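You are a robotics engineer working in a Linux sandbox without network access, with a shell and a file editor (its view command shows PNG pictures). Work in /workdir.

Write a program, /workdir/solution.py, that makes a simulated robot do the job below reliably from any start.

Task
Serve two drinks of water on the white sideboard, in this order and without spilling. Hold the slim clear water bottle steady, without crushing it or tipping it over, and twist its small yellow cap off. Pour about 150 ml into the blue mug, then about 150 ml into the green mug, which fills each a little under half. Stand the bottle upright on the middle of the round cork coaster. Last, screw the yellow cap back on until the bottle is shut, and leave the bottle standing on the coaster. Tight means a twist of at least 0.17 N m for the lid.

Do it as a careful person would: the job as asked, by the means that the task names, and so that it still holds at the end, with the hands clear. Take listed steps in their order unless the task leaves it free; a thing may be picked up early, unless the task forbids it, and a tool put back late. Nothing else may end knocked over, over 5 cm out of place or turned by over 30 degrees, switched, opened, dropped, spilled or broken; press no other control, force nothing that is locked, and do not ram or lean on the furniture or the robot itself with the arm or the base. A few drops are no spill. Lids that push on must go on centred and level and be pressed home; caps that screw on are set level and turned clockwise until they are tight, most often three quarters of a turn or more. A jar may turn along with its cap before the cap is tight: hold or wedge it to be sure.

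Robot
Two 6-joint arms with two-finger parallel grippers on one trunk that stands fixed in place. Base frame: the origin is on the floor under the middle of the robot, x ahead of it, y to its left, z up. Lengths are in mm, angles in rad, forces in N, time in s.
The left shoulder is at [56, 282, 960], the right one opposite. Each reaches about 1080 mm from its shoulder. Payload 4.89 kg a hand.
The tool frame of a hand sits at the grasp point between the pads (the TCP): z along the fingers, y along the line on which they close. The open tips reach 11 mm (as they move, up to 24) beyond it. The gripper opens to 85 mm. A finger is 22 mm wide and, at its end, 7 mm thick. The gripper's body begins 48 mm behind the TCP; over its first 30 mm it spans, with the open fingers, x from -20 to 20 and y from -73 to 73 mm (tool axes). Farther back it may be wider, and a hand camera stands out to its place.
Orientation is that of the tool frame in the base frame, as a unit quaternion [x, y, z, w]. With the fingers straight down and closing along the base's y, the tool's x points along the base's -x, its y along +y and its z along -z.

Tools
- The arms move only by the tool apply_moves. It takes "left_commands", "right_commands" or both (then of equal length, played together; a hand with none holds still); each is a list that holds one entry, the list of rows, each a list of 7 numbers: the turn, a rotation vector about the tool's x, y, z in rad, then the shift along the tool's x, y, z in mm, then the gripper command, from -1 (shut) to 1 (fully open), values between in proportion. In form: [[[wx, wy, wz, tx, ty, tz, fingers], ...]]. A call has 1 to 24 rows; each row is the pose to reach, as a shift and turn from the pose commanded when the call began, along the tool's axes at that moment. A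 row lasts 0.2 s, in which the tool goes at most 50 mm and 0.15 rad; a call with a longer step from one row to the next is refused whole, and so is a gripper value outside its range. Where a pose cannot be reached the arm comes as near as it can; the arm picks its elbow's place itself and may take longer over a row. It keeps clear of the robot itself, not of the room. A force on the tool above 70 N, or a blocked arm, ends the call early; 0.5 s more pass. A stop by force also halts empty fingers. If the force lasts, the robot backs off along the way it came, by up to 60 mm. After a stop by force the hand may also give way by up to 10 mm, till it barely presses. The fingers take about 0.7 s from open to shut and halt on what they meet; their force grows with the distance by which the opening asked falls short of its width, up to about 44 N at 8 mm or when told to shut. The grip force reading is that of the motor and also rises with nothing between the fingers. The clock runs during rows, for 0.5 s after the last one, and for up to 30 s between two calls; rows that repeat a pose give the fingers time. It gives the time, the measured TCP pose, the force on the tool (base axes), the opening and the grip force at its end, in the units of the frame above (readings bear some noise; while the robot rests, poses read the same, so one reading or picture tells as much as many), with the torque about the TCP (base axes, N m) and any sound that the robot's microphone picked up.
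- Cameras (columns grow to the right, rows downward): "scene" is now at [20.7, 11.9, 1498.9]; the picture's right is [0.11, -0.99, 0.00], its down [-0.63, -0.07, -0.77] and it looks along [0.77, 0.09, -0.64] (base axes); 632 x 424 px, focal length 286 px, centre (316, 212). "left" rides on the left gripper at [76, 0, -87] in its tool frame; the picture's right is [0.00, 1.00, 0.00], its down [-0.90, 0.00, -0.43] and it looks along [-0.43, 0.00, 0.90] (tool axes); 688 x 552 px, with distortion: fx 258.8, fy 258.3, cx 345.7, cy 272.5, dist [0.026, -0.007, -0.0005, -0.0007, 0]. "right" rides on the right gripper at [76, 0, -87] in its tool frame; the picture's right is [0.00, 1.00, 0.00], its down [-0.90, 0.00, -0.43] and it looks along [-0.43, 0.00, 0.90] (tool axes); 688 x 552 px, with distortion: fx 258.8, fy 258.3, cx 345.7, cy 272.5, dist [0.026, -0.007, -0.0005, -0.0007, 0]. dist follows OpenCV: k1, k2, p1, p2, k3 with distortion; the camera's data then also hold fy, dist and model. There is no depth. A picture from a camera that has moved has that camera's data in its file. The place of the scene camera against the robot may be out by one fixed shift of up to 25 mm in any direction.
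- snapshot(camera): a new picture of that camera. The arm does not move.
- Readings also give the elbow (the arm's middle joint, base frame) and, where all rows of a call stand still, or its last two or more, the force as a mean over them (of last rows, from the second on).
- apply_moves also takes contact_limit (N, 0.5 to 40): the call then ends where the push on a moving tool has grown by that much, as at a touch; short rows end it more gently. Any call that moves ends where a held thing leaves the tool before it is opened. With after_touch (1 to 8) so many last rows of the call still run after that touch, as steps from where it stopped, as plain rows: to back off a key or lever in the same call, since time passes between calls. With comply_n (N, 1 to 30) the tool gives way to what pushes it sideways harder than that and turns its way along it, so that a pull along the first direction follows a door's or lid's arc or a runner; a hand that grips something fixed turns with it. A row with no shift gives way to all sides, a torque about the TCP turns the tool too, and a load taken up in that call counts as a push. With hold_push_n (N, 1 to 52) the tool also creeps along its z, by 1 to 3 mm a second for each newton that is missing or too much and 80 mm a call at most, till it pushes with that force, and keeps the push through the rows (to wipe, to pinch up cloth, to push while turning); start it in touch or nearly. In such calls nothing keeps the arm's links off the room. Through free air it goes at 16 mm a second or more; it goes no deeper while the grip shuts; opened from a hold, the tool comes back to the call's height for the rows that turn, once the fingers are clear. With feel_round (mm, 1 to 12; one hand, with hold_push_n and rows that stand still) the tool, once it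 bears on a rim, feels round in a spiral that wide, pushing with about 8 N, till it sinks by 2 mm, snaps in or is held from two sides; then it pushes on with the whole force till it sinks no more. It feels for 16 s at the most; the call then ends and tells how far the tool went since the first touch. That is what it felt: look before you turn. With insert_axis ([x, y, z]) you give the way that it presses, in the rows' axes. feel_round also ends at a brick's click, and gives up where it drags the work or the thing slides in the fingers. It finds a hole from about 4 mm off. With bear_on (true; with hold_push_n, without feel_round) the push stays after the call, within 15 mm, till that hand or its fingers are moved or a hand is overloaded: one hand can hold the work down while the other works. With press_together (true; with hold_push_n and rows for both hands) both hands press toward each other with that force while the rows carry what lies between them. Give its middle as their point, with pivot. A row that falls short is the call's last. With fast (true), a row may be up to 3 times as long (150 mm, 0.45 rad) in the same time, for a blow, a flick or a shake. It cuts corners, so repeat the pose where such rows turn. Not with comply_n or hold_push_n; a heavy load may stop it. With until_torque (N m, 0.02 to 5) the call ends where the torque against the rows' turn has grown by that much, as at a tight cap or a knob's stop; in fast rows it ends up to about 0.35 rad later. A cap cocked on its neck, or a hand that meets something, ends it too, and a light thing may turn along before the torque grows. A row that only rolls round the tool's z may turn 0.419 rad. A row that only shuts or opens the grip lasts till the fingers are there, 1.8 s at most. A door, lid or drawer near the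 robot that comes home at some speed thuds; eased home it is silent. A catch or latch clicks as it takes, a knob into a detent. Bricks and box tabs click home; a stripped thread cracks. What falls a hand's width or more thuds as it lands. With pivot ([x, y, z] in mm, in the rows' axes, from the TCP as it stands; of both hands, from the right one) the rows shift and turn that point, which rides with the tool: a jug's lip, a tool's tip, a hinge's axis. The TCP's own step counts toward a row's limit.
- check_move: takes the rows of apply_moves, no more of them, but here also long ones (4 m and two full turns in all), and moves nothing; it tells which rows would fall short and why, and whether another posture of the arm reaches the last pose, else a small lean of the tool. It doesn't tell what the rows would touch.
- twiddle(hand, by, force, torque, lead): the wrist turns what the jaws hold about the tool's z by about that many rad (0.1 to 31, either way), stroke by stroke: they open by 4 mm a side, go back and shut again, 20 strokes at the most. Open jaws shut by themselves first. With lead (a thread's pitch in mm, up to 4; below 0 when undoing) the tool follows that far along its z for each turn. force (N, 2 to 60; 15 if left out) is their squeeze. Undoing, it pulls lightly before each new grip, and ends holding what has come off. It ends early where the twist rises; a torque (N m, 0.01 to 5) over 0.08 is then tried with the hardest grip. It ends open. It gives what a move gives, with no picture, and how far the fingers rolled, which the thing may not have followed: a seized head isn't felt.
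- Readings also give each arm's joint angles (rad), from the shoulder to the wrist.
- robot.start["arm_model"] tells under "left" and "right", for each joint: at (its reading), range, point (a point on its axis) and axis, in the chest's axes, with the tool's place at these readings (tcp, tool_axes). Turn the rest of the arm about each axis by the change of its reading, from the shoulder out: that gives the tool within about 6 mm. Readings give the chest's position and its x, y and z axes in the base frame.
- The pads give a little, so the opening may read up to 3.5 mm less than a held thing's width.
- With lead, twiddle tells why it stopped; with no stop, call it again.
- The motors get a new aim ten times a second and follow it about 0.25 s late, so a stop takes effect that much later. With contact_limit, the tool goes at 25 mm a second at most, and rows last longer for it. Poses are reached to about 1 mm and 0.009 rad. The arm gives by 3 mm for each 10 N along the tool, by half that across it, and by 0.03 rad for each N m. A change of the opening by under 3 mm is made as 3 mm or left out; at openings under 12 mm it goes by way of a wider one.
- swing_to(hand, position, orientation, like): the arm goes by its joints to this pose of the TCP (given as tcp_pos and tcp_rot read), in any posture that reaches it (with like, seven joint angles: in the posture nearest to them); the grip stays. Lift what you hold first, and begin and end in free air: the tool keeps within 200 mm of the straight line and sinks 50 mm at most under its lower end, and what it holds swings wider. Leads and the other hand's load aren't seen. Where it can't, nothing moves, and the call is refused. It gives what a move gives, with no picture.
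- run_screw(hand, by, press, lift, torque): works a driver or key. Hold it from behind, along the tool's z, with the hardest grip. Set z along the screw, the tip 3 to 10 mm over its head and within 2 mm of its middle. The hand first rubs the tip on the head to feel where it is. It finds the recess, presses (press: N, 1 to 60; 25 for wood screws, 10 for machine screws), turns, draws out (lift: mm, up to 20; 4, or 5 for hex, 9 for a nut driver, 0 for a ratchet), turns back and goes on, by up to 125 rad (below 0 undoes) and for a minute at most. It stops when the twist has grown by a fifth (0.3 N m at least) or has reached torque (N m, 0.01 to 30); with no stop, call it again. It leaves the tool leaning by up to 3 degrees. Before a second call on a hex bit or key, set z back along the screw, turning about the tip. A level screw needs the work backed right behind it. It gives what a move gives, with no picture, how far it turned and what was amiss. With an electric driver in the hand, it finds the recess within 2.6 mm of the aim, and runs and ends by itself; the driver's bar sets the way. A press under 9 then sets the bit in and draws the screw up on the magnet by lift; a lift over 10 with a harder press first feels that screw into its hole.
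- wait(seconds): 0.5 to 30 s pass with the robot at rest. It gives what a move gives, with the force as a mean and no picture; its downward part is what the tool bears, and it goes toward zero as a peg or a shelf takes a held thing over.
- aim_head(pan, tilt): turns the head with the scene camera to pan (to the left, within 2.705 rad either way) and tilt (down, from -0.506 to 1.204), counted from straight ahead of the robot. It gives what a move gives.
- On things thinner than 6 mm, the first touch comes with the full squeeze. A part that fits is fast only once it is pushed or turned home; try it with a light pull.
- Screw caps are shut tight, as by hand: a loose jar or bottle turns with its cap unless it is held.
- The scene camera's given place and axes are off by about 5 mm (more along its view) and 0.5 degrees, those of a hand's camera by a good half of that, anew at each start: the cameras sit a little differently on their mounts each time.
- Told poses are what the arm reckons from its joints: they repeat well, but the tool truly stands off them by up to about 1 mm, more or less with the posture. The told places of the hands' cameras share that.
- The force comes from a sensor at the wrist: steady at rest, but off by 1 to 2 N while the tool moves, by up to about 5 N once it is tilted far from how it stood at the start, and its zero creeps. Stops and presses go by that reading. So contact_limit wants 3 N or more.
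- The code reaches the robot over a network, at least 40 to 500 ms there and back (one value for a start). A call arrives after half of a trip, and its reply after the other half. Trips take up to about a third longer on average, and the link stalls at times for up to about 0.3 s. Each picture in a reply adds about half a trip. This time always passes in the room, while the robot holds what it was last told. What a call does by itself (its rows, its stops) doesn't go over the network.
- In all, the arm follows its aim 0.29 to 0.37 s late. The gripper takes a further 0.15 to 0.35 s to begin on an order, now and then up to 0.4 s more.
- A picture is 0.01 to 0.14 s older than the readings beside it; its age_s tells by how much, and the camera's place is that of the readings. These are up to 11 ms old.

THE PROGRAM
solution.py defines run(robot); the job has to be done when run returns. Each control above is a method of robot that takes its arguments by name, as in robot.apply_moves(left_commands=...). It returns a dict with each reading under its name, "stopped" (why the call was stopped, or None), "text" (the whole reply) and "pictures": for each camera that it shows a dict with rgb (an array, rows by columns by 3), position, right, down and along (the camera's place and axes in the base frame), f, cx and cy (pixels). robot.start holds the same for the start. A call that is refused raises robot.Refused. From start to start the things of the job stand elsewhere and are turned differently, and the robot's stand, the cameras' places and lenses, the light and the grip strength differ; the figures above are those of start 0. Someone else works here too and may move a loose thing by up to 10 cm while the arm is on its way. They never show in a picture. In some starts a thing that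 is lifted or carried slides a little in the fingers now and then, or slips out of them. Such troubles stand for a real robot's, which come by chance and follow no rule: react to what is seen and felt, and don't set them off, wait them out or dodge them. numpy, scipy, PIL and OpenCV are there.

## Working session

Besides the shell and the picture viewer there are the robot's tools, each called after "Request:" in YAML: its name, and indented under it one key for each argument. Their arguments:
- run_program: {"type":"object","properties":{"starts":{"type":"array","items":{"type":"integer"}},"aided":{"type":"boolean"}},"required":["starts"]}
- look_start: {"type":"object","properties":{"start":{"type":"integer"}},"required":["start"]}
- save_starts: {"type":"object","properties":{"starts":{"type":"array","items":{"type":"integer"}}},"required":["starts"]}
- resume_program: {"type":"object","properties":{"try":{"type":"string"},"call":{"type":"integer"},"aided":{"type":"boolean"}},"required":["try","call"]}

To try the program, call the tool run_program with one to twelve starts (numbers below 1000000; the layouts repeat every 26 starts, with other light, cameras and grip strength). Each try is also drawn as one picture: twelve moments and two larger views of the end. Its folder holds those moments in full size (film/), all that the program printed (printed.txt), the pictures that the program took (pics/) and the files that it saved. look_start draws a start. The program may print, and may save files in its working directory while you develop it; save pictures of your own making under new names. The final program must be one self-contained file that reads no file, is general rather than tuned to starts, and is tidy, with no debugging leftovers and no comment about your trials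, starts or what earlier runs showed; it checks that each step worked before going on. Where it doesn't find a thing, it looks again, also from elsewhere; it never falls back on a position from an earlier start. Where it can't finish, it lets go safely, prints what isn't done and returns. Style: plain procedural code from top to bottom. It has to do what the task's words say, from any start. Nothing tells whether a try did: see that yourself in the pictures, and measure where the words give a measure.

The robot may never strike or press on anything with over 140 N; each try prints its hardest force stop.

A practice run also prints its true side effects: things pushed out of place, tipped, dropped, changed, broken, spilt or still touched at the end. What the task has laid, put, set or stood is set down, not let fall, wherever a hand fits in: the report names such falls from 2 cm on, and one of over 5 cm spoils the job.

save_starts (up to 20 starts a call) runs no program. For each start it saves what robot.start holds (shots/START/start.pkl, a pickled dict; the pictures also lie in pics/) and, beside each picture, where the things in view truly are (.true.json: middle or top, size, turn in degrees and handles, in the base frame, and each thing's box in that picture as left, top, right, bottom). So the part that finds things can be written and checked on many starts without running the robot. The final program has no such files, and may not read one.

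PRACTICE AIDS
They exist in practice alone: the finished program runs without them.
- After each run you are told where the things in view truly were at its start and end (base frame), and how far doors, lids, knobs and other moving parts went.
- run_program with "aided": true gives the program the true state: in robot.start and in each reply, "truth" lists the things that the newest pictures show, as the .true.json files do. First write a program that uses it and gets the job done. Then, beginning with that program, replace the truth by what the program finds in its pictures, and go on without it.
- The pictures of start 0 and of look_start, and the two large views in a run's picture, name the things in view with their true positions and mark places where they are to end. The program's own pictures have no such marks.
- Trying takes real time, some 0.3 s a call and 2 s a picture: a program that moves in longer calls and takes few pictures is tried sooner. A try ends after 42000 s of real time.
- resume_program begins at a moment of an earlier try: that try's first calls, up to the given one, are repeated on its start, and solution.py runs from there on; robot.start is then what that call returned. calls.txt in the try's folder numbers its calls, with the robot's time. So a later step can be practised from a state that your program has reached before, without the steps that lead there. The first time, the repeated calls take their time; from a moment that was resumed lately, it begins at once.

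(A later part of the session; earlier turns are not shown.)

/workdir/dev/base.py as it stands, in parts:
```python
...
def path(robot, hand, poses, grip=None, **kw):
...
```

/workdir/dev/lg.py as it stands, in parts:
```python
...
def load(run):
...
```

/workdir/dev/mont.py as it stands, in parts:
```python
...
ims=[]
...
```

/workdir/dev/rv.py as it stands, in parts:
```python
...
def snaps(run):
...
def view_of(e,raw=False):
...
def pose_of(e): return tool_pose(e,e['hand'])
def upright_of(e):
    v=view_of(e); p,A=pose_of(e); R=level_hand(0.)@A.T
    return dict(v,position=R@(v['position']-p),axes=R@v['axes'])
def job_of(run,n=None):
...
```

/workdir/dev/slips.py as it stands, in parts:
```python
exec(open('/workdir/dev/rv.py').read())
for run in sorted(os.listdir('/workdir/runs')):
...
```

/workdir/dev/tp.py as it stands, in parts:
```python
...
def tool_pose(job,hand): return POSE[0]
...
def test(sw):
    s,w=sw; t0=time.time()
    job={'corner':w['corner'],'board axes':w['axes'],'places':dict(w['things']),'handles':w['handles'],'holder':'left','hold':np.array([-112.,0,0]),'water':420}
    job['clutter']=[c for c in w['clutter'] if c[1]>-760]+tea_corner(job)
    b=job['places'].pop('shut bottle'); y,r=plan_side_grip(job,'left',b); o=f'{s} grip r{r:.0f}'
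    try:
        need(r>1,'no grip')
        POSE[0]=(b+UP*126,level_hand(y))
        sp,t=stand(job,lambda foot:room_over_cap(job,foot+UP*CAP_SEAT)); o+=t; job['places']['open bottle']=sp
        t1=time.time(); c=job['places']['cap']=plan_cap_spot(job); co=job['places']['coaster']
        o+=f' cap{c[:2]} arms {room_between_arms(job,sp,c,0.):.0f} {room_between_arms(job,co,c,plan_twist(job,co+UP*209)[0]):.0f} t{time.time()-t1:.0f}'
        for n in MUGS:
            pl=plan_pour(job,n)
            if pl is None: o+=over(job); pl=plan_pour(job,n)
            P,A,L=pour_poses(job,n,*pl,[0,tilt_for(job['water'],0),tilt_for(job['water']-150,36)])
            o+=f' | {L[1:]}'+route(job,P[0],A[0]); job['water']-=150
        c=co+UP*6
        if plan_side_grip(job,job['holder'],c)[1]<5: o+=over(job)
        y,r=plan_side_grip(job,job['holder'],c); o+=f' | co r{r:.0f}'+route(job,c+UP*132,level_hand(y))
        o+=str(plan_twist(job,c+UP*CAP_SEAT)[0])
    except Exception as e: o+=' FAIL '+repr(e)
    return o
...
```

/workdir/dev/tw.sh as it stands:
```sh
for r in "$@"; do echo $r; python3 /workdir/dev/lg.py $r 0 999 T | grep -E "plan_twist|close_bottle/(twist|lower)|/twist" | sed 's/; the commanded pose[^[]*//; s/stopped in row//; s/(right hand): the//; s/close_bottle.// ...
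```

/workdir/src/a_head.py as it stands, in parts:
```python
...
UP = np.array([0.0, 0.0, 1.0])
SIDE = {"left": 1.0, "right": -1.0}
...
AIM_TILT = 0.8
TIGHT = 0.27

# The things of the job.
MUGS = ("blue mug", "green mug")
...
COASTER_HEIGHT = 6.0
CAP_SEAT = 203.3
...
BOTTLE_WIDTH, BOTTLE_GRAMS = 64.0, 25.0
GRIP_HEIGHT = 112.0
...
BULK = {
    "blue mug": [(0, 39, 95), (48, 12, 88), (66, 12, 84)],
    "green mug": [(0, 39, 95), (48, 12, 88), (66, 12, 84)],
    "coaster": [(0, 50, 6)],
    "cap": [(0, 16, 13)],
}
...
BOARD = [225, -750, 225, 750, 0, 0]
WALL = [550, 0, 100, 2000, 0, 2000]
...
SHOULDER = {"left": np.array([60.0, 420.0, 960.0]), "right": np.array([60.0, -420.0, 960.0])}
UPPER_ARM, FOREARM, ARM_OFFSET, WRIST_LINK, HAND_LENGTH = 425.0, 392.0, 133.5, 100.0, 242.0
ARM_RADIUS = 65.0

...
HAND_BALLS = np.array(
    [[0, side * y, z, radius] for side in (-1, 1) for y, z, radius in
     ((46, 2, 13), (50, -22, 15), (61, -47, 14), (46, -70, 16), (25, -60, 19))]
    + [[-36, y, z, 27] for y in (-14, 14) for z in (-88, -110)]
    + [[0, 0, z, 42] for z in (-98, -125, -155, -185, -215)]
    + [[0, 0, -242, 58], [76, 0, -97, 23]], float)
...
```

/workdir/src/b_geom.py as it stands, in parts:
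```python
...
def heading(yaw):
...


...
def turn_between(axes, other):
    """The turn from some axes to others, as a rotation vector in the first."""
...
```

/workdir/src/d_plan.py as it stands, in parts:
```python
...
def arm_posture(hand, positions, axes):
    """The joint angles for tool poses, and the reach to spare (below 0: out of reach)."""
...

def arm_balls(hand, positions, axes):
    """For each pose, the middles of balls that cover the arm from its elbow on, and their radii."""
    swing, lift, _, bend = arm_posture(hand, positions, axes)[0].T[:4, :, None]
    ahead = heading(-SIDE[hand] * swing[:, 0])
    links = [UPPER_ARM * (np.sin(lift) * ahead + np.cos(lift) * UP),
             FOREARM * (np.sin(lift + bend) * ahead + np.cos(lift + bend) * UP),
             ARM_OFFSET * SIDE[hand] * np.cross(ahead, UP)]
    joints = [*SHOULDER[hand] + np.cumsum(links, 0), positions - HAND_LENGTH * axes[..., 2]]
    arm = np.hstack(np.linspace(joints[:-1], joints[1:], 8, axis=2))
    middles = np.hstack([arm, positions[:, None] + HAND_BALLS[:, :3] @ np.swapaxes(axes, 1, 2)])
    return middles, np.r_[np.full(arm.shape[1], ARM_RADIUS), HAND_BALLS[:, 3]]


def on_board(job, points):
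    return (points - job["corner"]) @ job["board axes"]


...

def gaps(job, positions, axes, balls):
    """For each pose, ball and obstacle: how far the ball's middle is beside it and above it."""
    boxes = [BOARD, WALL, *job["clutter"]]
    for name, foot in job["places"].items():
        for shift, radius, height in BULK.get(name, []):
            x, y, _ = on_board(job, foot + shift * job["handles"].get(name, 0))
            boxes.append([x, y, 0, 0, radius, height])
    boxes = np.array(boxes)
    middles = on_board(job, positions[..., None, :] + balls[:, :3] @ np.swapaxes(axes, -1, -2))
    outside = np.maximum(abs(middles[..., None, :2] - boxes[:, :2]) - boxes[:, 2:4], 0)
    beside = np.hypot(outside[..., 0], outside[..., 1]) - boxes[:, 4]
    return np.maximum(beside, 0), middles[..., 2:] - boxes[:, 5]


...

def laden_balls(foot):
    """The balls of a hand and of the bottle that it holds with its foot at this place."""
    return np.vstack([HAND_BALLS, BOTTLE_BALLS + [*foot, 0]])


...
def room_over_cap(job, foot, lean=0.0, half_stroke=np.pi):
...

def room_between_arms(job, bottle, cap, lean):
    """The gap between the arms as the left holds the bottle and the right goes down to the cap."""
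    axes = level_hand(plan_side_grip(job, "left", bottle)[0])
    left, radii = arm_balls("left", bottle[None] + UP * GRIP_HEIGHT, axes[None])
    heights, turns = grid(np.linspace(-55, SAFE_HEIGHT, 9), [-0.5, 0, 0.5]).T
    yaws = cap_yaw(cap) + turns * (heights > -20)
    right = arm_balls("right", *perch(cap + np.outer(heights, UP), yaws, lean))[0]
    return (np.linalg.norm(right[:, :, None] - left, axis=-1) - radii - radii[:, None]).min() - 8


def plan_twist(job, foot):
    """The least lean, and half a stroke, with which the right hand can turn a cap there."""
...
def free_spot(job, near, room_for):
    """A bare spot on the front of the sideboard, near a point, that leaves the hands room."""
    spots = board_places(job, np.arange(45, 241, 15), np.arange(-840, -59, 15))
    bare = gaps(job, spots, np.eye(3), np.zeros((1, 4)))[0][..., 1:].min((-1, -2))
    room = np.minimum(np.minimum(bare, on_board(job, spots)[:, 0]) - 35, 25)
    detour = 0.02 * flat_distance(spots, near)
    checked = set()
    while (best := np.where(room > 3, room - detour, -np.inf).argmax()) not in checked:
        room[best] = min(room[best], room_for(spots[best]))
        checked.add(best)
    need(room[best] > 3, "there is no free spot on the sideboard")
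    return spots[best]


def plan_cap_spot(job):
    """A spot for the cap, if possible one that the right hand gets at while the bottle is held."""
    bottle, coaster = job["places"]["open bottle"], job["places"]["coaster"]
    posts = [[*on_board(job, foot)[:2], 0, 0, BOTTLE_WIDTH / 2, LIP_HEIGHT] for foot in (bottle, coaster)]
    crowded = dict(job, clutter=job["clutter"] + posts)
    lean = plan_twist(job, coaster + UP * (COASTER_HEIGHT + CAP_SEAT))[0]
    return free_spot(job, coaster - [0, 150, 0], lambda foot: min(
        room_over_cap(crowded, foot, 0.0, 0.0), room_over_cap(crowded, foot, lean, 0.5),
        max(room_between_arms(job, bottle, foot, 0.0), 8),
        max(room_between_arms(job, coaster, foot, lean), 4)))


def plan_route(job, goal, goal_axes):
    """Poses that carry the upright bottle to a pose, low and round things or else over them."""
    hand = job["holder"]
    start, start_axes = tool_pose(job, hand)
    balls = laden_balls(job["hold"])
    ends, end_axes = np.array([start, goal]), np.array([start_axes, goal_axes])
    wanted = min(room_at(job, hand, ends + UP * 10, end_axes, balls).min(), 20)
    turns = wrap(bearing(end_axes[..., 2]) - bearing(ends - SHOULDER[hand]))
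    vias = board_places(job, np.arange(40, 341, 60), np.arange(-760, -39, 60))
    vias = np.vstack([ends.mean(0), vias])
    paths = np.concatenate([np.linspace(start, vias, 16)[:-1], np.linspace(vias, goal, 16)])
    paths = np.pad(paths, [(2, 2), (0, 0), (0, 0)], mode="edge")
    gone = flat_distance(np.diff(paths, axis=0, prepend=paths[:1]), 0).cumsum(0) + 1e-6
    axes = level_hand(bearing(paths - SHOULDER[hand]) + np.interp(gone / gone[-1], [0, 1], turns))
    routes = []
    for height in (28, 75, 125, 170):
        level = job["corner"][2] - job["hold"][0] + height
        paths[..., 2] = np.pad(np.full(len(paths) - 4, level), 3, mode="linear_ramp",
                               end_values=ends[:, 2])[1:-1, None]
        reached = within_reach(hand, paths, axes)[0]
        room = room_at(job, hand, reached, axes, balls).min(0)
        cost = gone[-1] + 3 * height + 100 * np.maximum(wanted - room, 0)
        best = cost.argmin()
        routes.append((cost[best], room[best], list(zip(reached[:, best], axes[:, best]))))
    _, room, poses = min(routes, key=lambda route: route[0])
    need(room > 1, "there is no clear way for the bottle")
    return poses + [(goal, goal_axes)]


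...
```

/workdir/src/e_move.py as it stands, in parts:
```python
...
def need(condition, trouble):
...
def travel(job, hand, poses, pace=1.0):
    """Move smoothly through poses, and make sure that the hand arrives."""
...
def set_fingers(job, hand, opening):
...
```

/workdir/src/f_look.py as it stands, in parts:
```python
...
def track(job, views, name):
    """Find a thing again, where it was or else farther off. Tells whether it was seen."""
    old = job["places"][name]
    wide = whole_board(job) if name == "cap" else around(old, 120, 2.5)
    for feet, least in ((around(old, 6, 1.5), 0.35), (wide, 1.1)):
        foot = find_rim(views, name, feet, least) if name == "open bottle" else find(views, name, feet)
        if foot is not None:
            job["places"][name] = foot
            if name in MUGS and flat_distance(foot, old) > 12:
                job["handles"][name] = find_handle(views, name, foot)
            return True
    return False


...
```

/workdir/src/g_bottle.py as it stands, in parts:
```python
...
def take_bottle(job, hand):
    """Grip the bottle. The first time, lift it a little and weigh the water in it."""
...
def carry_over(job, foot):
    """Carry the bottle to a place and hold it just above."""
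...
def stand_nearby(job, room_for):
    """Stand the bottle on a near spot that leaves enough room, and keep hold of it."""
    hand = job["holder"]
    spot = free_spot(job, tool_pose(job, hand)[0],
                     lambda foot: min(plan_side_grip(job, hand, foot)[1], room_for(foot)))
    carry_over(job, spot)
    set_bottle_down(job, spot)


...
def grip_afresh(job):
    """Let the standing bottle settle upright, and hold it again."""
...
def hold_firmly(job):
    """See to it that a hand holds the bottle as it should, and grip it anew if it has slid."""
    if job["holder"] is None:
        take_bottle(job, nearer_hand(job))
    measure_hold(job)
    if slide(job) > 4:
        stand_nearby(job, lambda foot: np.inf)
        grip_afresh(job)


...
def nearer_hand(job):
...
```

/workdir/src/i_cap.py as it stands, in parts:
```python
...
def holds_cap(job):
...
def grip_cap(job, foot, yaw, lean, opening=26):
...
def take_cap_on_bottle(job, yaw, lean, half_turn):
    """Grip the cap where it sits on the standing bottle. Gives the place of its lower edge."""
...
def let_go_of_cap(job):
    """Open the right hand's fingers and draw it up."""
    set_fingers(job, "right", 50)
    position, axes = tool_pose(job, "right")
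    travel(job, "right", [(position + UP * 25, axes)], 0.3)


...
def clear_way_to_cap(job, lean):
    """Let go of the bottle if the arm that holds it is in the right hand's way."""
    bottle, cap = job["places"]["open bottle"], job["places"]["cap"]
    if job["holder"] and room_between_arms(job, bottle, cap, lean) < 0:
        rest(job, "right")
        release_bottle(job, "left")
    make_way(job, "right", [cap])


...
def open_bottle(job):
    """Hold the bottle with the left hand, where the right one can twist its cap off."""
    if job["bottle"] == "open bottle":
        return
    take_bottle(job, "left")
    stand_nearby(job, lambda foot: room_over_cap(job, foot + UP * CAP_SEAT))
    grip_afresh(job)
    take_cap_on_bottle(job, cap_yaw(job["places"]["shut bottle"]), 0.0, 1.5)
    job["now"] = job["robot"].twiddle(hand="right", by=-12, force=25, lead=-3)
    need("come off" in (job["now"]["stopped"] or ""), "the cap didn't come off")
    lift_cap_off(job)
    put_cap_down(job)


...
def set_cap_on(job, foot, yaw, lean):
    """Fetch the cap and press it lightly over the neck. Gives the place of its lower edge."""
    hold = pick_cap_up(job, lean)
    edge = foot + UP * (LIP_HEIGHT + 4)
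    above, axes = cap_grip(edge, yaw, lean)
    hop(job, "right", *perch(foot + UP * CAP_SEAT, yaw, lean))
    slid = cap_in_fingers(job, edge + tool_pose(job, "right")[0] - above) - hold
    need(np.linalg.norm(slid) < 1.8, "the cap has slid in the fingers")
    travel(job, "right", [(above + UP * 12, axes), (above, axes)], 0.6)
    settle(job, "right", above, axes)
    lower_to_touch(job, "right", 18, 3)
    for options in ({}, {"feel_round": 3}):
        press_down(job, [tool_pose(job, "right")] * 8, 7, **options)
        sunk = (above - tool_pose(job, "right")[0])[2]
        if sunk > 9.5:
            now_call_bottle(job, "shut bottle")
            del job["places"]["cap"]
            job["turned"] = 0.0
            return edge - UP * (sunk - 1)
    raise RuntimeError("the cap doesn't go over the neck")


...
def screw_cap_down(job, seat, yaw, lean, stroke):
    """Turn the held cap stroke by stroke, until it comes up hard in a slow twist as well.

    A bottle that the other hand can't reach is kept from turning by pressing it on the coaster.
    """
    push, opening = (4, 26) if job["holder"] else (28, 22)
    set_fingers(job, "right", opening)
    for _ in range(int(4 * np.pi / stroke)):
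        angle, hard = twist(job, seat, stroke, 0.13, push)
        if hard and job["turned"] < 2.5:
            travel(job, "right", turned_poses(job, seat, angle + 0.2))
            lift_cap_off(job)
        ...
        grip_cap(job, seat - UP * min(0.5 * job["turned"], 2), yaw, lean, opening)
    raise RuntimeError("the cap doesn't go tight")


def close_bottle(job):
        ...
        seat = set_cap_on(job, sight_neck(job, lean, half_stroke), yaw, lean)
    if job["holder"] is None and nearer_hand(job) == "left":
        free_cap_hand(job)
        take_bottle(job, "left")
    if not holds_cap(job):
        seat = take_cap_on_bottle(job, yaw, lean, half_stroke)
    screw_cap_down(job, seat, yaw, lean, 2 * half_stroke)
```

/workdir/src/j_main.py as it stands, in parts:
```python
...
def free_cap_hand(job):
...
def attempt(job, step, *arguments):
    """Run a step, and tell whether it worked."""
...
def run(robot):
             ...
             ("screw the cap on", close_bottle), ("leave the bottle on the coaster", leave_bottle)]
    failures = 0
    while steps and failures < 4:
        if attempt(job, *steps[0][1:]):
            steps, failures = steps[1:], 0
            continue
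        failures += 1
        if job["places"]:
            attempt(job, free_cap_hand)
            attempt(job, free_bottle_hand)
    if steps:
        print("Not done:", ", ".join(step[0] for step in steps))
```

```bash
cd /workdir && dev/l 020_start111 255 290 | head -60
```

```text
255 pick_cap_up/grip_cap/set_fingers r t533.8 [731.6,-322.8,835.8] F[-0.2,-0.3,0.3] Tz0.02 g36.4/0.1  
256 pick_cap_up/grip_cap/set_fingers r t535.5 [731.6,-322.7,835.9] F[0.0,-0.1,0.2] Tz0.03 g31.3/19.4  
257 set_cap_on/pick_cap_up/cap_in_fingers r snap
    find ['cap'] [730.7, -322.5, 812.3]
258 set_cap_on/hop r t541.3 [799.3,-160.4,1141.0] F[0.0,0.2,0.4] Tz0.0 g31.3/19.3  
259 set_cap_on/hop r t542.4 [812.2,-157.2,1098.5] F[0.1,-0.2,0.6] Tz0.02 g31.3/19.6  
260 close_bottle/set_cap_on/cap_in_fingers r snap
    find ['cap'] [811.8, -157.1, 1074.0]
261 close_bottle/set_cap_on r t544.1 [815.6,-171.6,1057.9] F[0.2,-0.5,0.5] Tz0.04 g31.3/19.0  
262 set_cap_on/settle r t545.5 [815.4,-171.4,1057.9] F[-0.2,-0.7,0.5] Tz0.04 g31.3/19.1  
263 close_bottle/set_cap_on/lower_to_touch r t549.4 [815.6,-171.3,1048.4] F[-0.2,-0.2,1.2] Tz0.04 g31.3/19.8 STOP 17  force 
264 close_bottle/set_cap_on/press_down r t551.7 [815.6,-171.1,1048.2] F[0.2,-0.5,7.7] Tz0.03 g31.3/19.3  
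265 close_bottle/set_cap_on/press_down r t568.7 [816.3,-173.6,1047.7] F[0.4,1.5,7.2] Tz0.02 g31.3/19.7  
266 free_cap_hand/let_go_of_cap/set_fingers r t571.0 [816.3,-173.6,1047.8] F[0.1,-0.1,0.1] Tz0.01 g50.4/0.0  
267 free_cap_hand/let_go_of_cap r t572.6 [816.3,-174.5,1069.5] F[-0.2,-0.4,0.2] Tz-0.02 g50.4/0.1  
268 rest/hop r t576.5 [581.0,-270.3,1231.0] F[0.0,0.5,0.2] Tz-0.01 g85.3/0.0  
269 rest/hop r t578.8 [578.9,-497.7,1231.2] F[0.0,-0.2,-0.1] Tz0.05 g85.3/0.0  
270 close_bottle/take_bottle/reach_round_bottle/rest l t582.6 [639.5,330.2,1230.1] F[-1.2,-0.5,1.4] Tz0.06 g85.3/0.1  
271 reach_round_bottle/hop l t586.5 [764.6,-125.5,1068.3] F[-0.4,1.7,-0.8] Tz-0.18 g85.3/0.0  
272 take_bottle/reach_round_bottle/look_again l snap
273 take_bottle/reach_round_bottle/look_again r snap
    find ['coaster'] [817.4, -168.9, 810.3]
    find ['green mug'] [737.9, 162.3, 810.3]
    find ['blue mug'] None
    find ['blue mug'] None
    find ['shut bottle'] [815.4, -170.5, 816.1]
274 take_bottle/reach_round_bottle l t589.3 [763.3,-124.6,928.0] F[0.4,1.3,-1.4] Tz-0.18 g85.3/0.1  
275 take_bottle/reach_round_bottle/centre_on_bottle l snap
    find ['shut bottle'] [801.9, -157.2, 814.2]
276 reach_round_bottle/centre_on_bottle l t591.5 [801.2,-158.2,926.6] F[-0.1,1.9,-1.8] Tz-0.24 g85.3/0.2  
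277 take_bottle/reach_round_bottle/centre_on_bottle l snap
    find ['shut bottle'] [807.3, -162.3, 814.5]
278 reach_round_bottle/centre_on_bottle l t593.0 [807.0,-162.2,926.1] F[-0.8,1.7,-1.7] Tz-0.14 g85.3/0.0  
279 take_bottle/grip_bottle/set_fingers l t594.8 [808.0,-162.3,926.2] F[-0.7,1.1,-2.0] Tz-0.08 g66.2/0.0  
280 take_bottle/grip_bottle/set_fingers l t596.5 [807.2,-162.2,926.3] F[-1.0,1.0,-1.9] Tz-0.15 g59.0/6.1  
281 take_bottle/grip_bottle/set_fingers l t598.0 [807.1,-162.3,926.2] F[-1.5,1.1,-1.9] Tz-0.16 g57.2/12.4  
282 take_bottle/grip_bottle/measure_hold l snap
    find ['shut bottle'] None
283 free_bottle_hand/release_bottle/set_fingers l t600.3 [807.1,-162.3,926.2] F[-0.4,1.6,-1.8] Tz-0.17 g85.0/0.1  
284 free_bottle_hand/release_bottle l t602.2 [752.6,-119.0,926.7] F[0.2,1.4,-1.6] Tz-0.21 g85.0/0.1  
285 rest/hop l t606.5 [639.3,331.0,1228.9] F[-1.3,-0.1,0.5] Tz0.0 g85.0/0.0  
286 free_bottle_hand/release_bottle/rest l t610.3 [579.7,270.3,1229.9] F[-1.7,-1.2,-0.8] Tz0.08 g85.0/0.0  
```

```bash
cd /workdir && dev/l 020_start39 176 216 | grep -v "mug'\]\|coaster'\]" | head -60
```

```text
176 views_from_above/hop r t349.0 [773.4,-294.4,1113.6] F[0.2,1.3,-0.3] Tz0.01 g50.4/0.0  
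177 close_bottle/sight_neck/views_from_above r snap
178 sight_neck/views_from_above r t355.1 [768.9,-265.1,1115.7] F[0.7,0.7,-0.7] Tz-0.01 g50.4/0.2  
179 sight_neck/views_from_above r t356.4 [767.9,-264.9,1115.4] F[1.1,1.4,0.2] Tz-0.01 g50.4/0.0  
180 close_bottle/sight_neck/views_from_above r snap
181 views_from_above/hop r t362.6 [829.9,-182.9,1025.7] F[0.2,1.2,0.3] Tz-0.01 g50.4/0.0  
182 views_from_above/hop r t364.3 [861.2,-172.4,905.2] F[0.7,0.7,-0.2] Tz0.0 g50.4/0.1  
183 set_cap_on/pick_cap_up/views_from_above r snap
184 pick_cap_up/views_from_above r t367.6 [856.6,-159.1,907.1] F[0.5,0.9,-0.5] Tz-0.01 g50.4/0.1  
185 set_cap_on/pick_cap_up/views_from_above r snap
    find ['cap'] [848.3, -169.7, 826.8]
186 set_cap_on/pick_cap_up r t370.2 [848.3,-170.1,881.0] F[0.7,0.9,0.3] Tz0.01 g50.4/0.1  
187 grip_cap/settle r t371.9 [849.6,-169.4,859.4] F[0.0,1.0,-0.3] Tz0.01 g50.4/0.0  
188 rest/hop r t375.8 [583.7,-268.6,1243.0] F[0.6,-0.4,-0.8] Tz0.03 g85.1/0.0  
    plan_twist [] [0.0, 1.5]
189 close_bottle/look_again l snap
190 close_bottle/look_again r snap
    find ['cap'] [847.5, -168.2, 826.8]
191 views_from_above/hop r t380.9 [773.0,-295.4,1115.2] F[0.6,0.3,-0.7] Tz-0.02 g50.4/0.0  
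192 close_bottle/sight_neck/views_from_above r snap
193 sight_neck/views_from_above r t387.0 [769.7,-264.5,1115.6] F[0.8,1.1,0.1] Tz0.0 g50.4/0.0  
194 sight_neck/views_from_above r t388.2 [768.1,-265.2,1114.5] F[1.1,1.6,-0.5] Tz0.0 g50.4/0.0  
195 close_bottle/sight_neck/views_from_above r snap
196 views_from_above/hop r t394.4 [850.2,-175.1,949.7] F[0.8,1.1,-0.3] Tz0.0 g50.4/0.0  
197 views_from_above/hop r t395.6 [862.3,-171.4,905.6] F[0.1,1.6,0.1] Tz-0.01 g50.4/0.0  
198 set_cap_on/pick_cap_up/views_from_above r snap
199 pick_cap_up/views_from_above r t398.9 [857.7,-157.9,906.4] F[0.5,0.8,-0.1] Tz0.01 g50.4/0.0  
200 set_cap_on/pick_cap_up/views_from_above r snap
    find ['cap'] [848.0, -169.8, 827.9]
201 set_cap_on/pick_cap_up r t401.6 [848.2,-170.0,882.6] F[1.1,1.2,0.1] Tz0.0 g50.4/0.0  
202 grip_cap/settle r t403.2 [848.9,-169.8,859.3] F[0.6,1.3,-0.1] Tz0.0 g50.4/0.0  
203 grip_cap/settle r t404.7 [848.3,-168.7,854.0] F[0.3,0.6,0.3] Tz0.01 g50.4/0.0  
204 grip_cap/settle r t406.2 [848.3,-169.6,852.3] F[0.8,0.5,-0.6] Tz0.01 g50.4/0.0  
205 pick_cap_up/grip_cap/set_fingers r t408.1 [847.9,-170.1,852.4] F[1.0,1.1,-0.6] Tz0.01 g36.5/0.0  
206 pick_cap_up/grip_cap/set_fingers r t410.6 [847.9,-169.4,852.0] F[0.2,0.7,-0.2] Tz0.01 g31.7/18.9  
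207 set_cap_on/pick_cap_up/cap_in_fingers r snap
    find ['cap'] [847.0, -170.0, 827.9]
208 set_cap_on/hop r t416.3 [769.3,-266.3,1108.4] F[0.6,1.0,-0.1] Tz0.01 g31.7/18.8  
209 close_bottle/set_cap_on/cap_in_fingers r snap
    find ['cap'] [769.1, -264.5, 1083.9]
    plan_twist [] [0.0, 1.5]
    free_spot [] [843.2, -108.1, 826.8]
210 put_cap_down/hop r t424.8 [843.1,-107.2,867.8] F[0.2,0.8,-0.2] Tz0.0 g31.7/18.9  
211 free_cap_hand/put_cap_down/lower_to_touch r t430.5 [845.1,-107.1,851.4] F[0.6,0.4,0.3] Tz0.01 g31.7/19.2  
    plan_twist [] [0.0, 1.5]
212 close_bottle/look_again l snap
213 close_bottle/look_again r snap
    find ['cap'] [846.9, -107.7, 826.8]
214 views_from_above/hop r t437.4 [774.5,-294.2,1151.2] F[1.0,0.2,0.3] Tz-0.01 g49.6/0.0  
215 views_from_above/hop r t438.7 [773.3,-294.3,1115.3] F[0.7,0.9,0.3] Tz-0.01 g49.6/0.1  
216 close_bottle/sight_neck/views_from_above r snap
```

```bash
cd /workdir && dev/l 020_start48 166 182 | grep -v "mug'\]\|coaster'\]" | head -30; for r in 103 39 48; do python3 dev/lg.py 020_start$r 0 | grep "set_cap_on/\(settle\|lower\|press\)" | cut -c1-110 | tail -5; done
```

```text
166 pick_cap_up/views_from_above r t328.8 [756.4,-430.5,890.4] F[0.0,0.1,0.6] Tz0.0 g50.4/0.0  
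167 set_cap_on/pick_cap_up/views_from_above r snap
    find ['cap'] [745.0, -437.6, 811.6]
168 set_cap_on/pick_cap_up r t331.4 [745.1,-438.0,865.9] F[0.1,0.7,0.6] Tz0.0 g50.4/0.0  
169 grip_cap/settle r t333.1 [745.1,-437.2,836.0] F[-0.4,0.5,0.5] Tz-0.02 g50.4/0.0  
170 pick_cap_up/grip_cap/set_fingers r t334.9 [745.1,-437.1,836.0] F[-0.2,0.5,0.4] Tz0.0 g36.4/0.1  
171 pick_cap_up/grip_cap/set_fingers r t336.8 [745.0,-437.1,836.0] F[-0.1,0.7,0.8] Tz-0.01 g31.2/27.3  
172 set_cap_on/pick_cap_up/cap_in_fingers r snap
    find ['cap'] [744.8, -437.4, 811.6]
173 set_cap_on/hop r t342.9 [795.0,-220.1,1180.6] F[-0.3,0.3,0.2] Tz-0.01 g31.2/21.5  
174 set_cap_on/hop r t344.5 [814.8,-198.0,1101.1] F[-0.5,0.7,0.4] Tz0.01 g31.2/22.1  
175 close_bottle/set_cap_on/cap_in_fingers r snap
    find ['cap'] [814.4, -196.2, 1076.6]
    plan_twist [] [0.0, 1.5]
    free_spot [] [739.8, -362.0, 810.8]
176 put_cap_down/hop r t352.4 [740.0,-361.7,893.7] F[-0.6,0.7,0.5] Tz0.01 g31.2/21.4  
177 put_cap_down/hop r t353.7 [739.3,-361.5,851.7] F[-0.6,1.0,0.6] Tz0.01 g31.2/21.0  
178 free_cap_hand/put_cap_down/lower_to_touch r t358.1 [739.4,-361.5,834.6] F[-0.5,0.3,1.2] Tz0.0 g31.2/20.8 STOP 18  force 
179 put_cap_down/let_go_of_cap/set_fingers r t360.1 [739.3,-361.4,834.6] F[-0.5,0.6,0.6] Tz0.0 g50.0/0.0  
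180 put_cap_down/let_go_of_cap r t361.8 [739.3,-361.5,859.3] F[-0.4,0.8,-0.3] Tz0.0 g50.0/0.0  
181 rest/hop r t365.7 [580.8,-545.6,1231.5] F[-0.1,1.2,0.5] Tz-0.08 g85.2/0.2  
182 free_bottle_hand/release_bottle/set_fingers l t367.6 [822.4,-216.0,929.2] F[-0.7,-2.2,-1.9] Tz0.2 g85.2/0.0  
180 set_cap_on/settle r t316.4 [687.0,-356.9,1065.6] F[-0.6,0.4,-0.2] Tz0.02 g30.8/25.4  
181 close_bottle/set_cap_on/lower_to_touch r t320.2 [686.5,-356.8,1054.4] F[0.0,0.4,-0.5] Tz0.01 g30.8/25.3 st
182 close_bottle/set_cap_on/press_down r t322.5 [686.5,-357.1,1054.3] F[-0.6,0.7,6.2] Tz0.02 g30.8/25.8  
236 set_cap_on/settle r t479.1 [767.6,-281.2,1074.0] F[-0.2,1.1,0.2] Tz0.0 g31.7/19.0  
237 close_bottle/set_cap_on/lower_to_touch r t482.9 [768.0,-280.7,1064.0] F[0.4,0.7,0.3] Tz0.0 g31.7/19.2 stop
238 close_bottle/set_cap_on/press_down r t485.4 [767.9,-280.4,1063.9] F[0.8,1.2,6.8] Tz-0.01 g31.7/19.6  
207 set_cap_on/settle r t421.2 [816.9,-213.7,1058.7] F[-0.5,0.6,1.0] Tz0.0 g31.2/26.7  
208 close_bottle/set_cap_on/lower_to_touch r t425.0 [816.7,-212.7,1048.9] F[-0.9,0.8,-0.2] Tz0.01 g31.2/27.4 s
209 close_bottle/set_cap_on/press_down r t427.4 [816.8,-212.5,1048.8] F[-1.0,1.4,8.0] Tz0.0 g31.2/27.3  
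```

```bash
cd /workdir && cat > /tmp/w.py <<'E'
exec(open('/workdir/dev/rv.py').read())
np.set_printoptions(precision=2)
for e in load('020_start39'):
    if e.get('n') in (186,187,202,203,204,210,211): print(e['n'],e['r']['right_joint angles'],e['r']['left_tcp_pos'],e['r']['text'][:200].replace('\n','|'))
for run,ns in (('020_start39',(207,209)),('020_start48',(172,175))):
  for e in snaps(run):
    if e['where'][-2]=='cap_in_fingers':
        p,A=pose_of(e); v=view_of(e,True); f=[x for x in load(run)]
        i=[k for k,x in enumerate(f) if x.get('n')==e['n']][0]
        print(e['n'],(v['position']-p)@A,np.degrees(turn_between(A,v['axes'])),(np.array(f[i+1]['out'])-p)@A, e['file'][-14:])
E
python3 /tmp/w.py | head -40
```

```text
186 [0.145, 0.911, 0.0, 0.909, 1.822, 1.571, -0.157] [579.9, 270.0, 1246.7] t: 370.2|left_tcp_pos: [579.9, 270.0, 1246.7]|left_tcp_rot: [0.146, 0.964, -0.034, 0.22]|left_wrist_force: [-0.8, -0.5, 0.0]|left_torque: [0.05, -0.14, 0.03]|left_finger_gap: 85.1|left_grip_force: 0.1
187 [0.145, 0.929, 0.0, 0.939, 1.878, 1.571, -0.169] [579.2, 270.4, 1247.0] t: 371.9|left_tcp_pos: [579.2, 270.4, 1247.0]|left_tcp_rot: [0.146, 0.964, -0.034, 0.221]|left_wrist_force: [-0.6, -0.8, -0.5]|left_torque: [0.08, -0.14, 0.04]|left_finger_gap: 85.1|left_grip_force: 0
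202 [0.147, 0.929, 0.0, 0.941, 1.88, 1.576, -0.159] [579.2, 270.4, 1247.0] t: 403.2|left_tcp_pos: [579.2, 270.4, 1247.0]|left_tcp_rot: [0.146, 0.964, -0.034, 0.221]|left_wrist_force: [-0.5, 0.1, -0.1]|left_torque: [-0.02, -0.11, 0.01]|left_finger_gap: 85.1|left_grip_force: 0
203 [0.143, 0.937, 0.0, 0.934, 1.871, 1.564, -0.169] [578.8, 270.3, 1247.0] t: 404.7|left_tcp_pos: [578.8, 270.3, 1247.0]|left_tcp_rot: [0.146, 0.964, -0.034, 0.221]|left_wrist_force: [-0.4, 0.0, -0.2]|left_torque: [-0.02, -0.11, 0.0]|left_finger_gap: 85.1|left_grip_force: 0.
204 [0.145, 0.939, 0.0, 0.937, 1.876, 1.571, -0.161] [578.8, 270.3, 1247.1] t: 406.2|left_tcp_pos: [578.8, 270.3, 1247.1]|left_tcp_rot: [0.146, 0.964, -0.034, 0.221]|left_wrist_force: [-0.4, -0.1, -0.2]|left_torque: [0.0, -0.11, 0.0]|left_finger_gap: 85.1|left_grip_force: 0.0
210 [0.222, 0.972, 0.0, 0.827, 1.799, 1.573, -0.164] [580.0, 270.2, 1246.6] t: 424.8|left_tcp_pos: [580.0, 270.2, 1246.6]|left_tcp_rot: [0.146, 0.964, -0.034, 0.22]|left_wrist_force: [-0.4, -0.4, -0.1]|left_torque: [0.03, -0.09, 0.02]|left_finger_gap: 85.1|left_grip_force: 0.
211 [0.22, 0.984, 0.0, 0.857, 1.854, 1.573, -0.166] [578.9, 270.3, 1246.8] t: 430.5|left_tcp_pos: [578.9, 270.3, 1246.8]|left_tcp_rot: [0.146, 0.964, -0.034, 0.221]|left_wrist_force: [-0.5, -0.1, -0.6]|left_torque: [-0.01, -0.13, 0.0]|left_finger_gap: 85.1|left_grip_force: 0
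207 [ 77.8   -0.57 -86.22] [-19.97 -20.01  88.31] [ 1.06 -0.39 24.11] /243_right.png
209 [ 77.47  -0.7  -85.97] [-19.9  -19.97  88.27] [-1.87 -0.41 24.49] /245_right.png
232 [ 77.38  -0.33 -86.02] [-19.84 -20.06  88.32] [ 0.49 -0.48 24.06] /270_right.png
234 [ 77.71  -0.39 -85.86] [-19.92 -19.9   88.31] [ 0.68  0.16 24.51] /272_right.png
172 [ 77.61  -0.56 -85.9 ] [-19.88 -20.1   88.31] [ 0.2  -0.45 24.37] /204_right.png
175 [ 77.52  -0.43 -85.92] [-19.88 -19.92  88.36] [-1.73  0.06 24.5 ] /207_right.png
202 [ 77.7   -0.12 -85.84] [-19.88 -20.09  88.39] [-0.05  0.01 24.7 ] /237_right.png
205 [ 77.91  -0.3  -85.8 ] [-20.02 -19.94  88.38] [ 0.02  0.52 24.5 ] /240_right.png
```

```bash
cd /workdir && cat > /tmp/e.py <<'E'
import sys; sys.path.insert(0,'dev'); from sub import sub,rep
rep('d','def arm_balls','def on_board','''def middles_of(balls, positions, axes):
    return positions[..., None, :] + balls[:, :3] @ np.swapaxes(axes, -1, -2)


def arm_balls(hand, positions, axes, balls=HAND_BALLS):
    """For each pose, the middles of balls that cover the arm from its elbow on, and their radii."""
    angles = arm_posture(hand, positions, axes)[0]
    ahead, lift, bend = heading(-SIDE[hand] * angles[..., 0]), angles[..., 1:2], angles[..., 3:4]
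    links = [UPPER_ARM * (np.sin(lift) * ahead + np.cos(lift) * UP),
             FOREARM * (np.sin(lift + bend) * ahead + np.cos(lift + bend) * UP),
             ARM_OFFSET * SIDE[hand] * np.cross(ahead, UP)]
    joints = [*SHOULDER[hand] + np.cumsum(links, 0), positions - HAND_LENGTH * axes[..., 2]]
    arm = np.linspace(joints[:-1], joints[1:], 6, axis=-2)
    middles = np.concatenate([*arm, middles_of(balls, positions, axes)], -2)
    return middles, np.r_[np.full(18, ARM_RADIUS), balls[:, 3]]


''')
sub('a','ARM_RADIUS = 65.0','ARM_RADIUS = 58.0')
rep('d','def gaps','def laden_balls','''def gaps(job, points):
    """For each point and obstacle: how far the point is beside it and how far above it."""
    boxes = [BOARD, WALL, *job["clutter"]]
    for name, foot in job["places"].items():
        for shift, radius, height in BULK.get(name, []):
            x, y, _ = on_board(job, foot + shift * job["handles"].get(name, 0))
            boxes.append([x, y, 0, 0, radius, height])
    boxes, points = np.array(boxes), on_board(job, points)
    outside = np.maximum(abs(points[..., None, :2] - boxes[:, :2]) - boxes[:, 2:4], 0)
    beside = np.hypot(outside[..., 0], outside[..., 1]) - boxes[:, 4]
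    return np.maximum(beside, 0), points[..., 2:] - boxes[:, 5]


def room_at(job, hand, positions, axes, balls):
    """For each pose, the least of the reach to spare and the gaps to things on the sideboard."""
    middles, radii = arm_balls(hand, positions, axes, balls)
    beside, above = gaps(job, middles)
    gap = np.hypot(beside, np.maximum(above, 0))[..., 1:] - radii[:, None]
    return np.minimum(gap.min((-1, -2)), arm_posture(hand, positions, axes)[1])


def lift_needed(job, positions, axes, balls, margin):
    """For each pose, how far it has to rise to clear everything by a margin."""
    beside, above = gaps(job, middles_of(balls, positions, axes))
    overlap = (balls[:, 3:] + margin) ** 2 - beside ** 2
    return np.where(overlap > 0, np.sqrt(abs(overlap)) - above, -np.inf).max((-1, -2))


def with_bottle_at(job, *feet):
    """The job, with a standing bottle as an obstacle at each of these places."""
    posts = [[*on_board(job, foot)[:2], 0, 0, radius, height]
             for foot in feet for _, radius, height in BULK["bottle"]]
    return dict(job, clutter=job["clutter"] + posts)


''')
sub('a','''    "cap": [(0, 16, 13)],''','''    "bottle": [(0, 33, 165), (0, 17, 220)],
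    "cap": [(0, 16, 13)],''')
sub('d','gaps(job, spots, np.eye(3), np.zeros((1, 4)))[0][..., 1:].min((-1, -2))','gaps(job, spots)[0][:, 1:].min(1)')
sub('d','''arm_balls("left", bottle[None] + UP * GRIP_HEIGHT, axes[None])''','''arm_balls("left", bottle + UP * GRIP_HEIGHT, axes)''')
rep('d','''    posts = [[*on_board(job, foot)[:2], 0, 0, BOTTLE_WIDTH''','''    lean = plan_twist(job, coaster''','''    crowded = with_bottle_at(job, bottle, coaster)
''')
sub('/workdir/dev/tp.py',"o+=f' cap{c[:2]} arms","j2=with_bottle_at(job,sp,co); j2['places']={k:v for k,v in job['places'].items() if k!='cap'}; o+=f' cap{c[:2]} r{room_over_cap(j2,c,0.,.5):.0f} arms")
E
python3 /tmp/e.py; time python3 dev/tp.py | cut -c1-230 | sed 's/ | .*co r/ co r/' | head -30; python3 dev/mont.py /tmp/m.png 4 0.6 runs/020_start39/pics/{243,245}_right.png runs/020_start48/pics/{204,207}_right.png
```

```text
0 grip r103 spot[694.  38.] r29[h28 r36] cap[ 760. -212.] r47 arms 131 29 t0 co r58[h28 r18]0.0
1 grip r36 spot[653.  51.] r31[h125 r29] cap[ 762. -254.] r17 arms 181 43 t5 co r58[h125 r18]0.0
2 grip r72 spot[ 791. -142.] r30[h75 r28] cap[ 717. -397.] r17 arms 93 27 t11 co r26[h28 r18]0.0
3 grip r93 spot[675.  73.] r28[h28 r87] cap[818.  -0.] r21 arms 67 20 t8 co r58[h28 r18]0.0
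4 grip r74 spot[721.  15.] r25[h28 r58] cap[ 728. -271.] r17 arms 150 28 t9 co r42[h28 r10]0.0
5 grip r110 spot[ 793. -144.] r30[h125 r18] cap[ 709. -431.] r6 arms 112 -9 t9 co r47[h125 r11]0.0
6 grip r70 spot[727.  -1.] r29[h28 r75] cap[ 742. -183.] r32 arms 51 27 t1 co r35[h28 r18]0.3
7 grip r102 spot[711.  21.] r31[h75 r23] cap[ 731. -324.] r19 arms 206 34 t9 co r58[h28 r18]0.0
8 grip r21 spot[ 807. -195.] r27[h75 r25] cap[ 675. -392.] r17 arms 64 18 t8 co r31[h28 r18]0.0
9 grip r139 spot[698.  40.] r29[h28 r89] cap[ 820. -230.] r26 arms 173 49 t3 co r46[h28 r18]0.0
10 grip r43 spot[ 792. -141.] r29[h75 r28] cap[ 637. -408.] r16 arms 82 30 t10 co r31[h28 r18]0.0
11 grip r115 spot[673.  64.] r32[h28 r43] cap[ 671. -386.] r17 arms 314 11 t9 co r58[h125 r18]0.0
12 grip r32 spot[724.  -9.] r27[h28 r27] cap[ 687. -458.] r6 arms 314 -29 t11 co r34[h28 r18]0.0
13 grip r15 spot[747. -59.] r31[h125 r30] cap[ 804. -158.] r5 arms -15 -23 t11 co r58[h125 r18]0.0
14 grip r11 spot[718.   5.] r26[h75 r29] cap[ 685. -384.] r18 arms 223 25 t4 co r21[h28 r13]0.0
15 grip r156 spot[745. -99.] r28[h125 r29] cap[ 723. -401.] r19 arms 138 28 t8 co r31[h75 r18]0.0
16 grip r99 spot[ 818. -265.] r40[h125 r24] cap[ 715. -386.] r16 arms 14 73 t8 co r35[h28 r18]0.0
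17 grip r63 spot[690.  40.] r28[h28 r23] cap[ 772. -163.] r31 arms 95 37 t1 co r18[h28 r11]0.4
18 grip r73 spot[658.  91.] r32[h28 r50] cap[ 701. -378.] r28 arms 336 30 t1 co r32[h125 r10]0.0
19 grip r113 spot[704.  28.] r32[h28 r48] cap[ 730. -247.] r32 arms 144 30 t0 co r58[h75 r18]0.0
20 grip r100 spot[ 739. -124.] r30[h28 r15] cap[ 721. -349.] r14 arms 99 195 t10 co r58[h125 r18]0.0
21 grip r49 spot[ 768. -100.] r32[h28 r21] cap[ 690. -249.] r55 arms 26 123 t1 co r58[h28 r18]0.0
22 grip r32 spot[ 767. -311.] r51[h75 r29] cap[ 743. -432.] r14 arms -4 79 t6 co r32[h28 r11]0.0
23 grip r126 spot[691.  47.] r29[h28 r26] cap[ 669. -463.] r18 arms 373 15 t6 co r32[h28 r19]0.0
24 grip r54 spot[ 701. -102.] r27[h125 r29] cap[ 695. -388.] r6 arms 126 -8 t6 co r58[h28 r18]0.0
25 grip r116 spot[ 785. -144.] r25[h75 r21] cap[ 631. -475.] r6 arms 126 -2 t5 co r47[h28 r11]0.0
real	1m32.117s
user	2m43.851s
sys	0m8.363s
```

View /tmp/m.png

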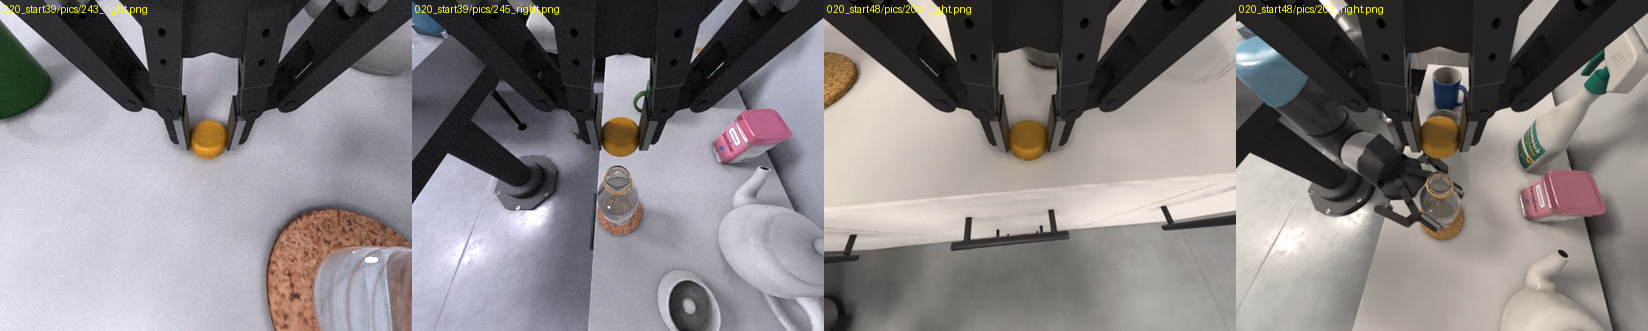

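```bash
cd /workdir && cat > /tmp/e.py <<'E'
import sys; sys.path.insert(0,'dev'); from sub import sub,rep
sub('d','''    need(room[best] > 3, "there is no free spot on the sideboard")
    return spots[best]''','''    return spots[best] if room[best] > 3 else None''')
sub('d','that leaves the hands room."""','that leaves room, or None."""')
rep('d','def plan_cap_spot','def plan_route','''def plan_cap_spot(job):
    """A spot for the cap, if possible one that the right hand gets at while the bottle is held."""
    bottle, coaster = job["places"]["open bottle"], job["places"]["coaster"]
    crowded = with_bottle_at(job, bottle, coaster)
    lean = plan_twist(job, coaster + UP * (COASTER_HEIGHT + CAP_SEAT))[0]
    now, later = (bottle, 0.0), (coaster, lean)
    for holds in ([now, later], [later], [now], []):
        spot = free_spot(job, coaster - [0, 150, 0], lambda foot: min(
            room_over_cap(crowded, foot, 0.0, 0.0), room_over_cap(crowded, foot, lean, 0.5),
            *(room_between_arms(job, foot, *hold) for hold in holds)))
        if spot is not None:
            return spot
    raise RuntimeError("there is no free spot for the cap")


''')
sub('d','def room_between_arms(job, bottle, cap, lean):','def room_between_arms(job, cap, bottle, lean):')
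sub('i','room_between_arms(job, bottle, cap, lean) < 0','room_between_arms(job, cap, bottle, lean) < 0')
sub('/workdir/dev/tp.py','room_between_arms(job,sp,c,0.)','room_between_arms(job,c,sp,0.)')
sub('/workdir/dev/tp.py','room_between_arms(job,co,c,','room_between_arms(job,c,co,')
sub('g','''    carry_over(job, spot)
''','''    need(spot is not None, "there is no free spot for the bottle")
    carry_over(job, spot)
''')
sub('i','''        if sunk > 9.5:''','''        if sunk > 6.8:''')
sub('i','''    take_bottle(job, "left")
    stand_nearby(job, lambda foot: room_over_cap(job, foot + UP * CAP_SEAT))
    grip_afresh(job)
''','''    if job["holder"] is None:
        take_bottle(job, "left")
        stand_nearby(job, lambda foot: room_over_cap(job, foot + UP * CAP_SEAT))
        grip_afresh(job)
''')
sub('i','''    """Turn the held cap stroke by stroke, until it comes up hard in a slow twist as well.
''','''    """Turn the held cap stroke by stroke. Tells whether it came up hard, in a slow twist as well.
''')
sub('i','''            return
        position, axes = tool_pose(job, "right")
        travel(job, "right", [(position + UP * 0.1''','''            return True
        position, axes = tool_pose(job, "right")
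        travel(job, "right", [(position + UP * 0.1''')
sub('i','''    raise RuntimeError("the cap doesn't go tight")''','''    return False''')
rep('i','''    if job["holder"] is None and nearer_hand(job) == "left":
        free_cap_hand''',None,'''    else:
        seat = take_cap_on_bottle(job, yaw, lean, half_stroke)
    tight = screw_cap_down(job, seat, yaw, lean, 2 * half_stroke)
    if job["holder"] is None and nearer_hand(job) == "left":
        free_cap_hand(job)
        take_bottle(job, "left")
        seat = take_cap_on_bottle(job, yaw, lean, half_stroke)
        tight = screw_cap_down(job, seat, yaw, lean, 2 * half_stroke)
    need(tight, "the cap doesn't go tight")
''')
rep('j','''    failures = 0
''',None,'''    failures = 0
    while steps and failures < TRIES:
        if attempt(job, *steps[0][1:]):
            steps, failures = steps[1:], 0
            continue
        failures += 1
        keep_hold = holds_cap(job) and failures < TRIES
        if job["places"]:
            attempt(job, free_cap_hand)
        if job["places"] and not keep_hold:
            attempt(job, free_bottle_hand)
    if steps:
        print("Not done:", ", ".join(step[0] for step in steps))
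''')
sub('a','TIGHT = 0.27\n','TIGHT = 0.27\nTRIES = 6\n')
E
python3 /tmp/e.py; sh dev/tw.sh 020_start103 020_start39 020_start48 | cut -c1-170 | head -40
```

```text
020_start103
    plan_twist [] [0.0, 1.5]
    plan_twist [] [0.0, 1.5]
209 screw_cap_down/twist/press_down r t375.8 [688.4,-358.3,1051.5] F[-0.3,1.1,4.8] Tz0.04 g30.8/25.9  
217 screw_cap_down/twist/press_down r t393.1 [687.7,-358.0,1051.5] F[-0.1,0.6,0.3] Tz-0.23 g31.6/28.8  14  torque grew
218 screw_cap_down/twist/press_down r t394.5 [687.7,-358.0,1051.5] F[-0.1,0.4,0.7] Tz0.02 g31.6/29.1  5  torque grew
020_start39
    plan_twist [] [0.0, 1.5]
    plan_twist [] [0.0, 1.5]
    plan_twist [] [0.0, 1.5]
    plan_twist [] [0.0, 1.5]
    plan_twist [] [0.0, 1.5]
266 screw_cap_down/twist/press_down r t545.7 [767.4,-282.1,1062.0] F[2.4,3.1,2.2] Tz0.03 g31.7/19.4  
274 screw_cap_down/twist/press_down r t565.6 [766.9,-281.9,1061.5] F[1.4,2.5,0.7] Tz-0.31 g31.2/19.6  14  torque grew
275 screw_cap_down/twist/press_down r t567.4 [766.9,-281.9,1061.5] F[1.4,0.7,0.3] Tz0.02 g31.2/18.7  6  torque grew
020_start48
    plan_twist [] [0.0, 1.5]
    plan_twist [] [0.0, 1.5]
    plan_twist [] [0.0, 1.5]
    plan_twist [] [0.0, 1.5]
238 screw_cap_down/twist/press_down r t488.8 [818.3,-209.6,1047.1] F[0.2,0.5,3.9] Tz0.03 g31.2/27.5  
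246 screw_cap_down/twist/press_down r t508.1 [819.0,-209.7,1046.0] F[-0.3,0.5,1.3] Tz-0.3 g31.6/30.3  15  torque grew
247 screw_cap_down/twist/press_down r t509.7 [818.8,-209.8,1046.0] F[-0.1,0.0,1.2] Tz0.04 g31.6/30.3  5  torque grew
```

```bash
cd /workdir && cat > /tmp/e.py <<'E'
import sys; sys.path.insert(0,'dev'); from sub import sub,rep
sub('i','''    set_fingers(job, "right", opening)
    for _ in range(int(4''','''    top = seat + UP * min(0.5 * job["turned"], 2)
    set_fingers(job, "right", opening)
    for _ in range(int(4''')
sub('i','grip_cap(job, seat - UP * min(0.5','grip_cap(job, top - UP * min(0.5')
E
python3 /tmp/e.py; ls runs/007_start0 runs/007_start0/pics | grep -v json | tr '\n' ' '; cat > /tmp/w.py <<'E'
exec(open('/workdir/dev/rv.py').read())
fs=[]
for run in ('020_start39','020_start48','020_start103','020_start111'):
  for e in snaps(run):
    if 'gauge_mug' in e['where']: fs.append(e['file'])
os.system('python3 dev/mont.py /tmp/m.png 4 0.6 '+' '.join(fs))
E
python3 /tmp/w.py
```

```text
runs/007_start0: calls.txt film film.png p0.pkl p60.pkl p72.pkl p76.pkl p80.pkl p84.pkl pics pm.pkl printed.txt q0.pkl q60.pkl q80.pkl solution.py  runs/007_start0/pics: 073_right.png 084_right.png 102_right.png 103_left.png 128_right.png 143_right.png 157_right.png 158_left.png 172_right.png 211_left.png 213_right.png 
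```

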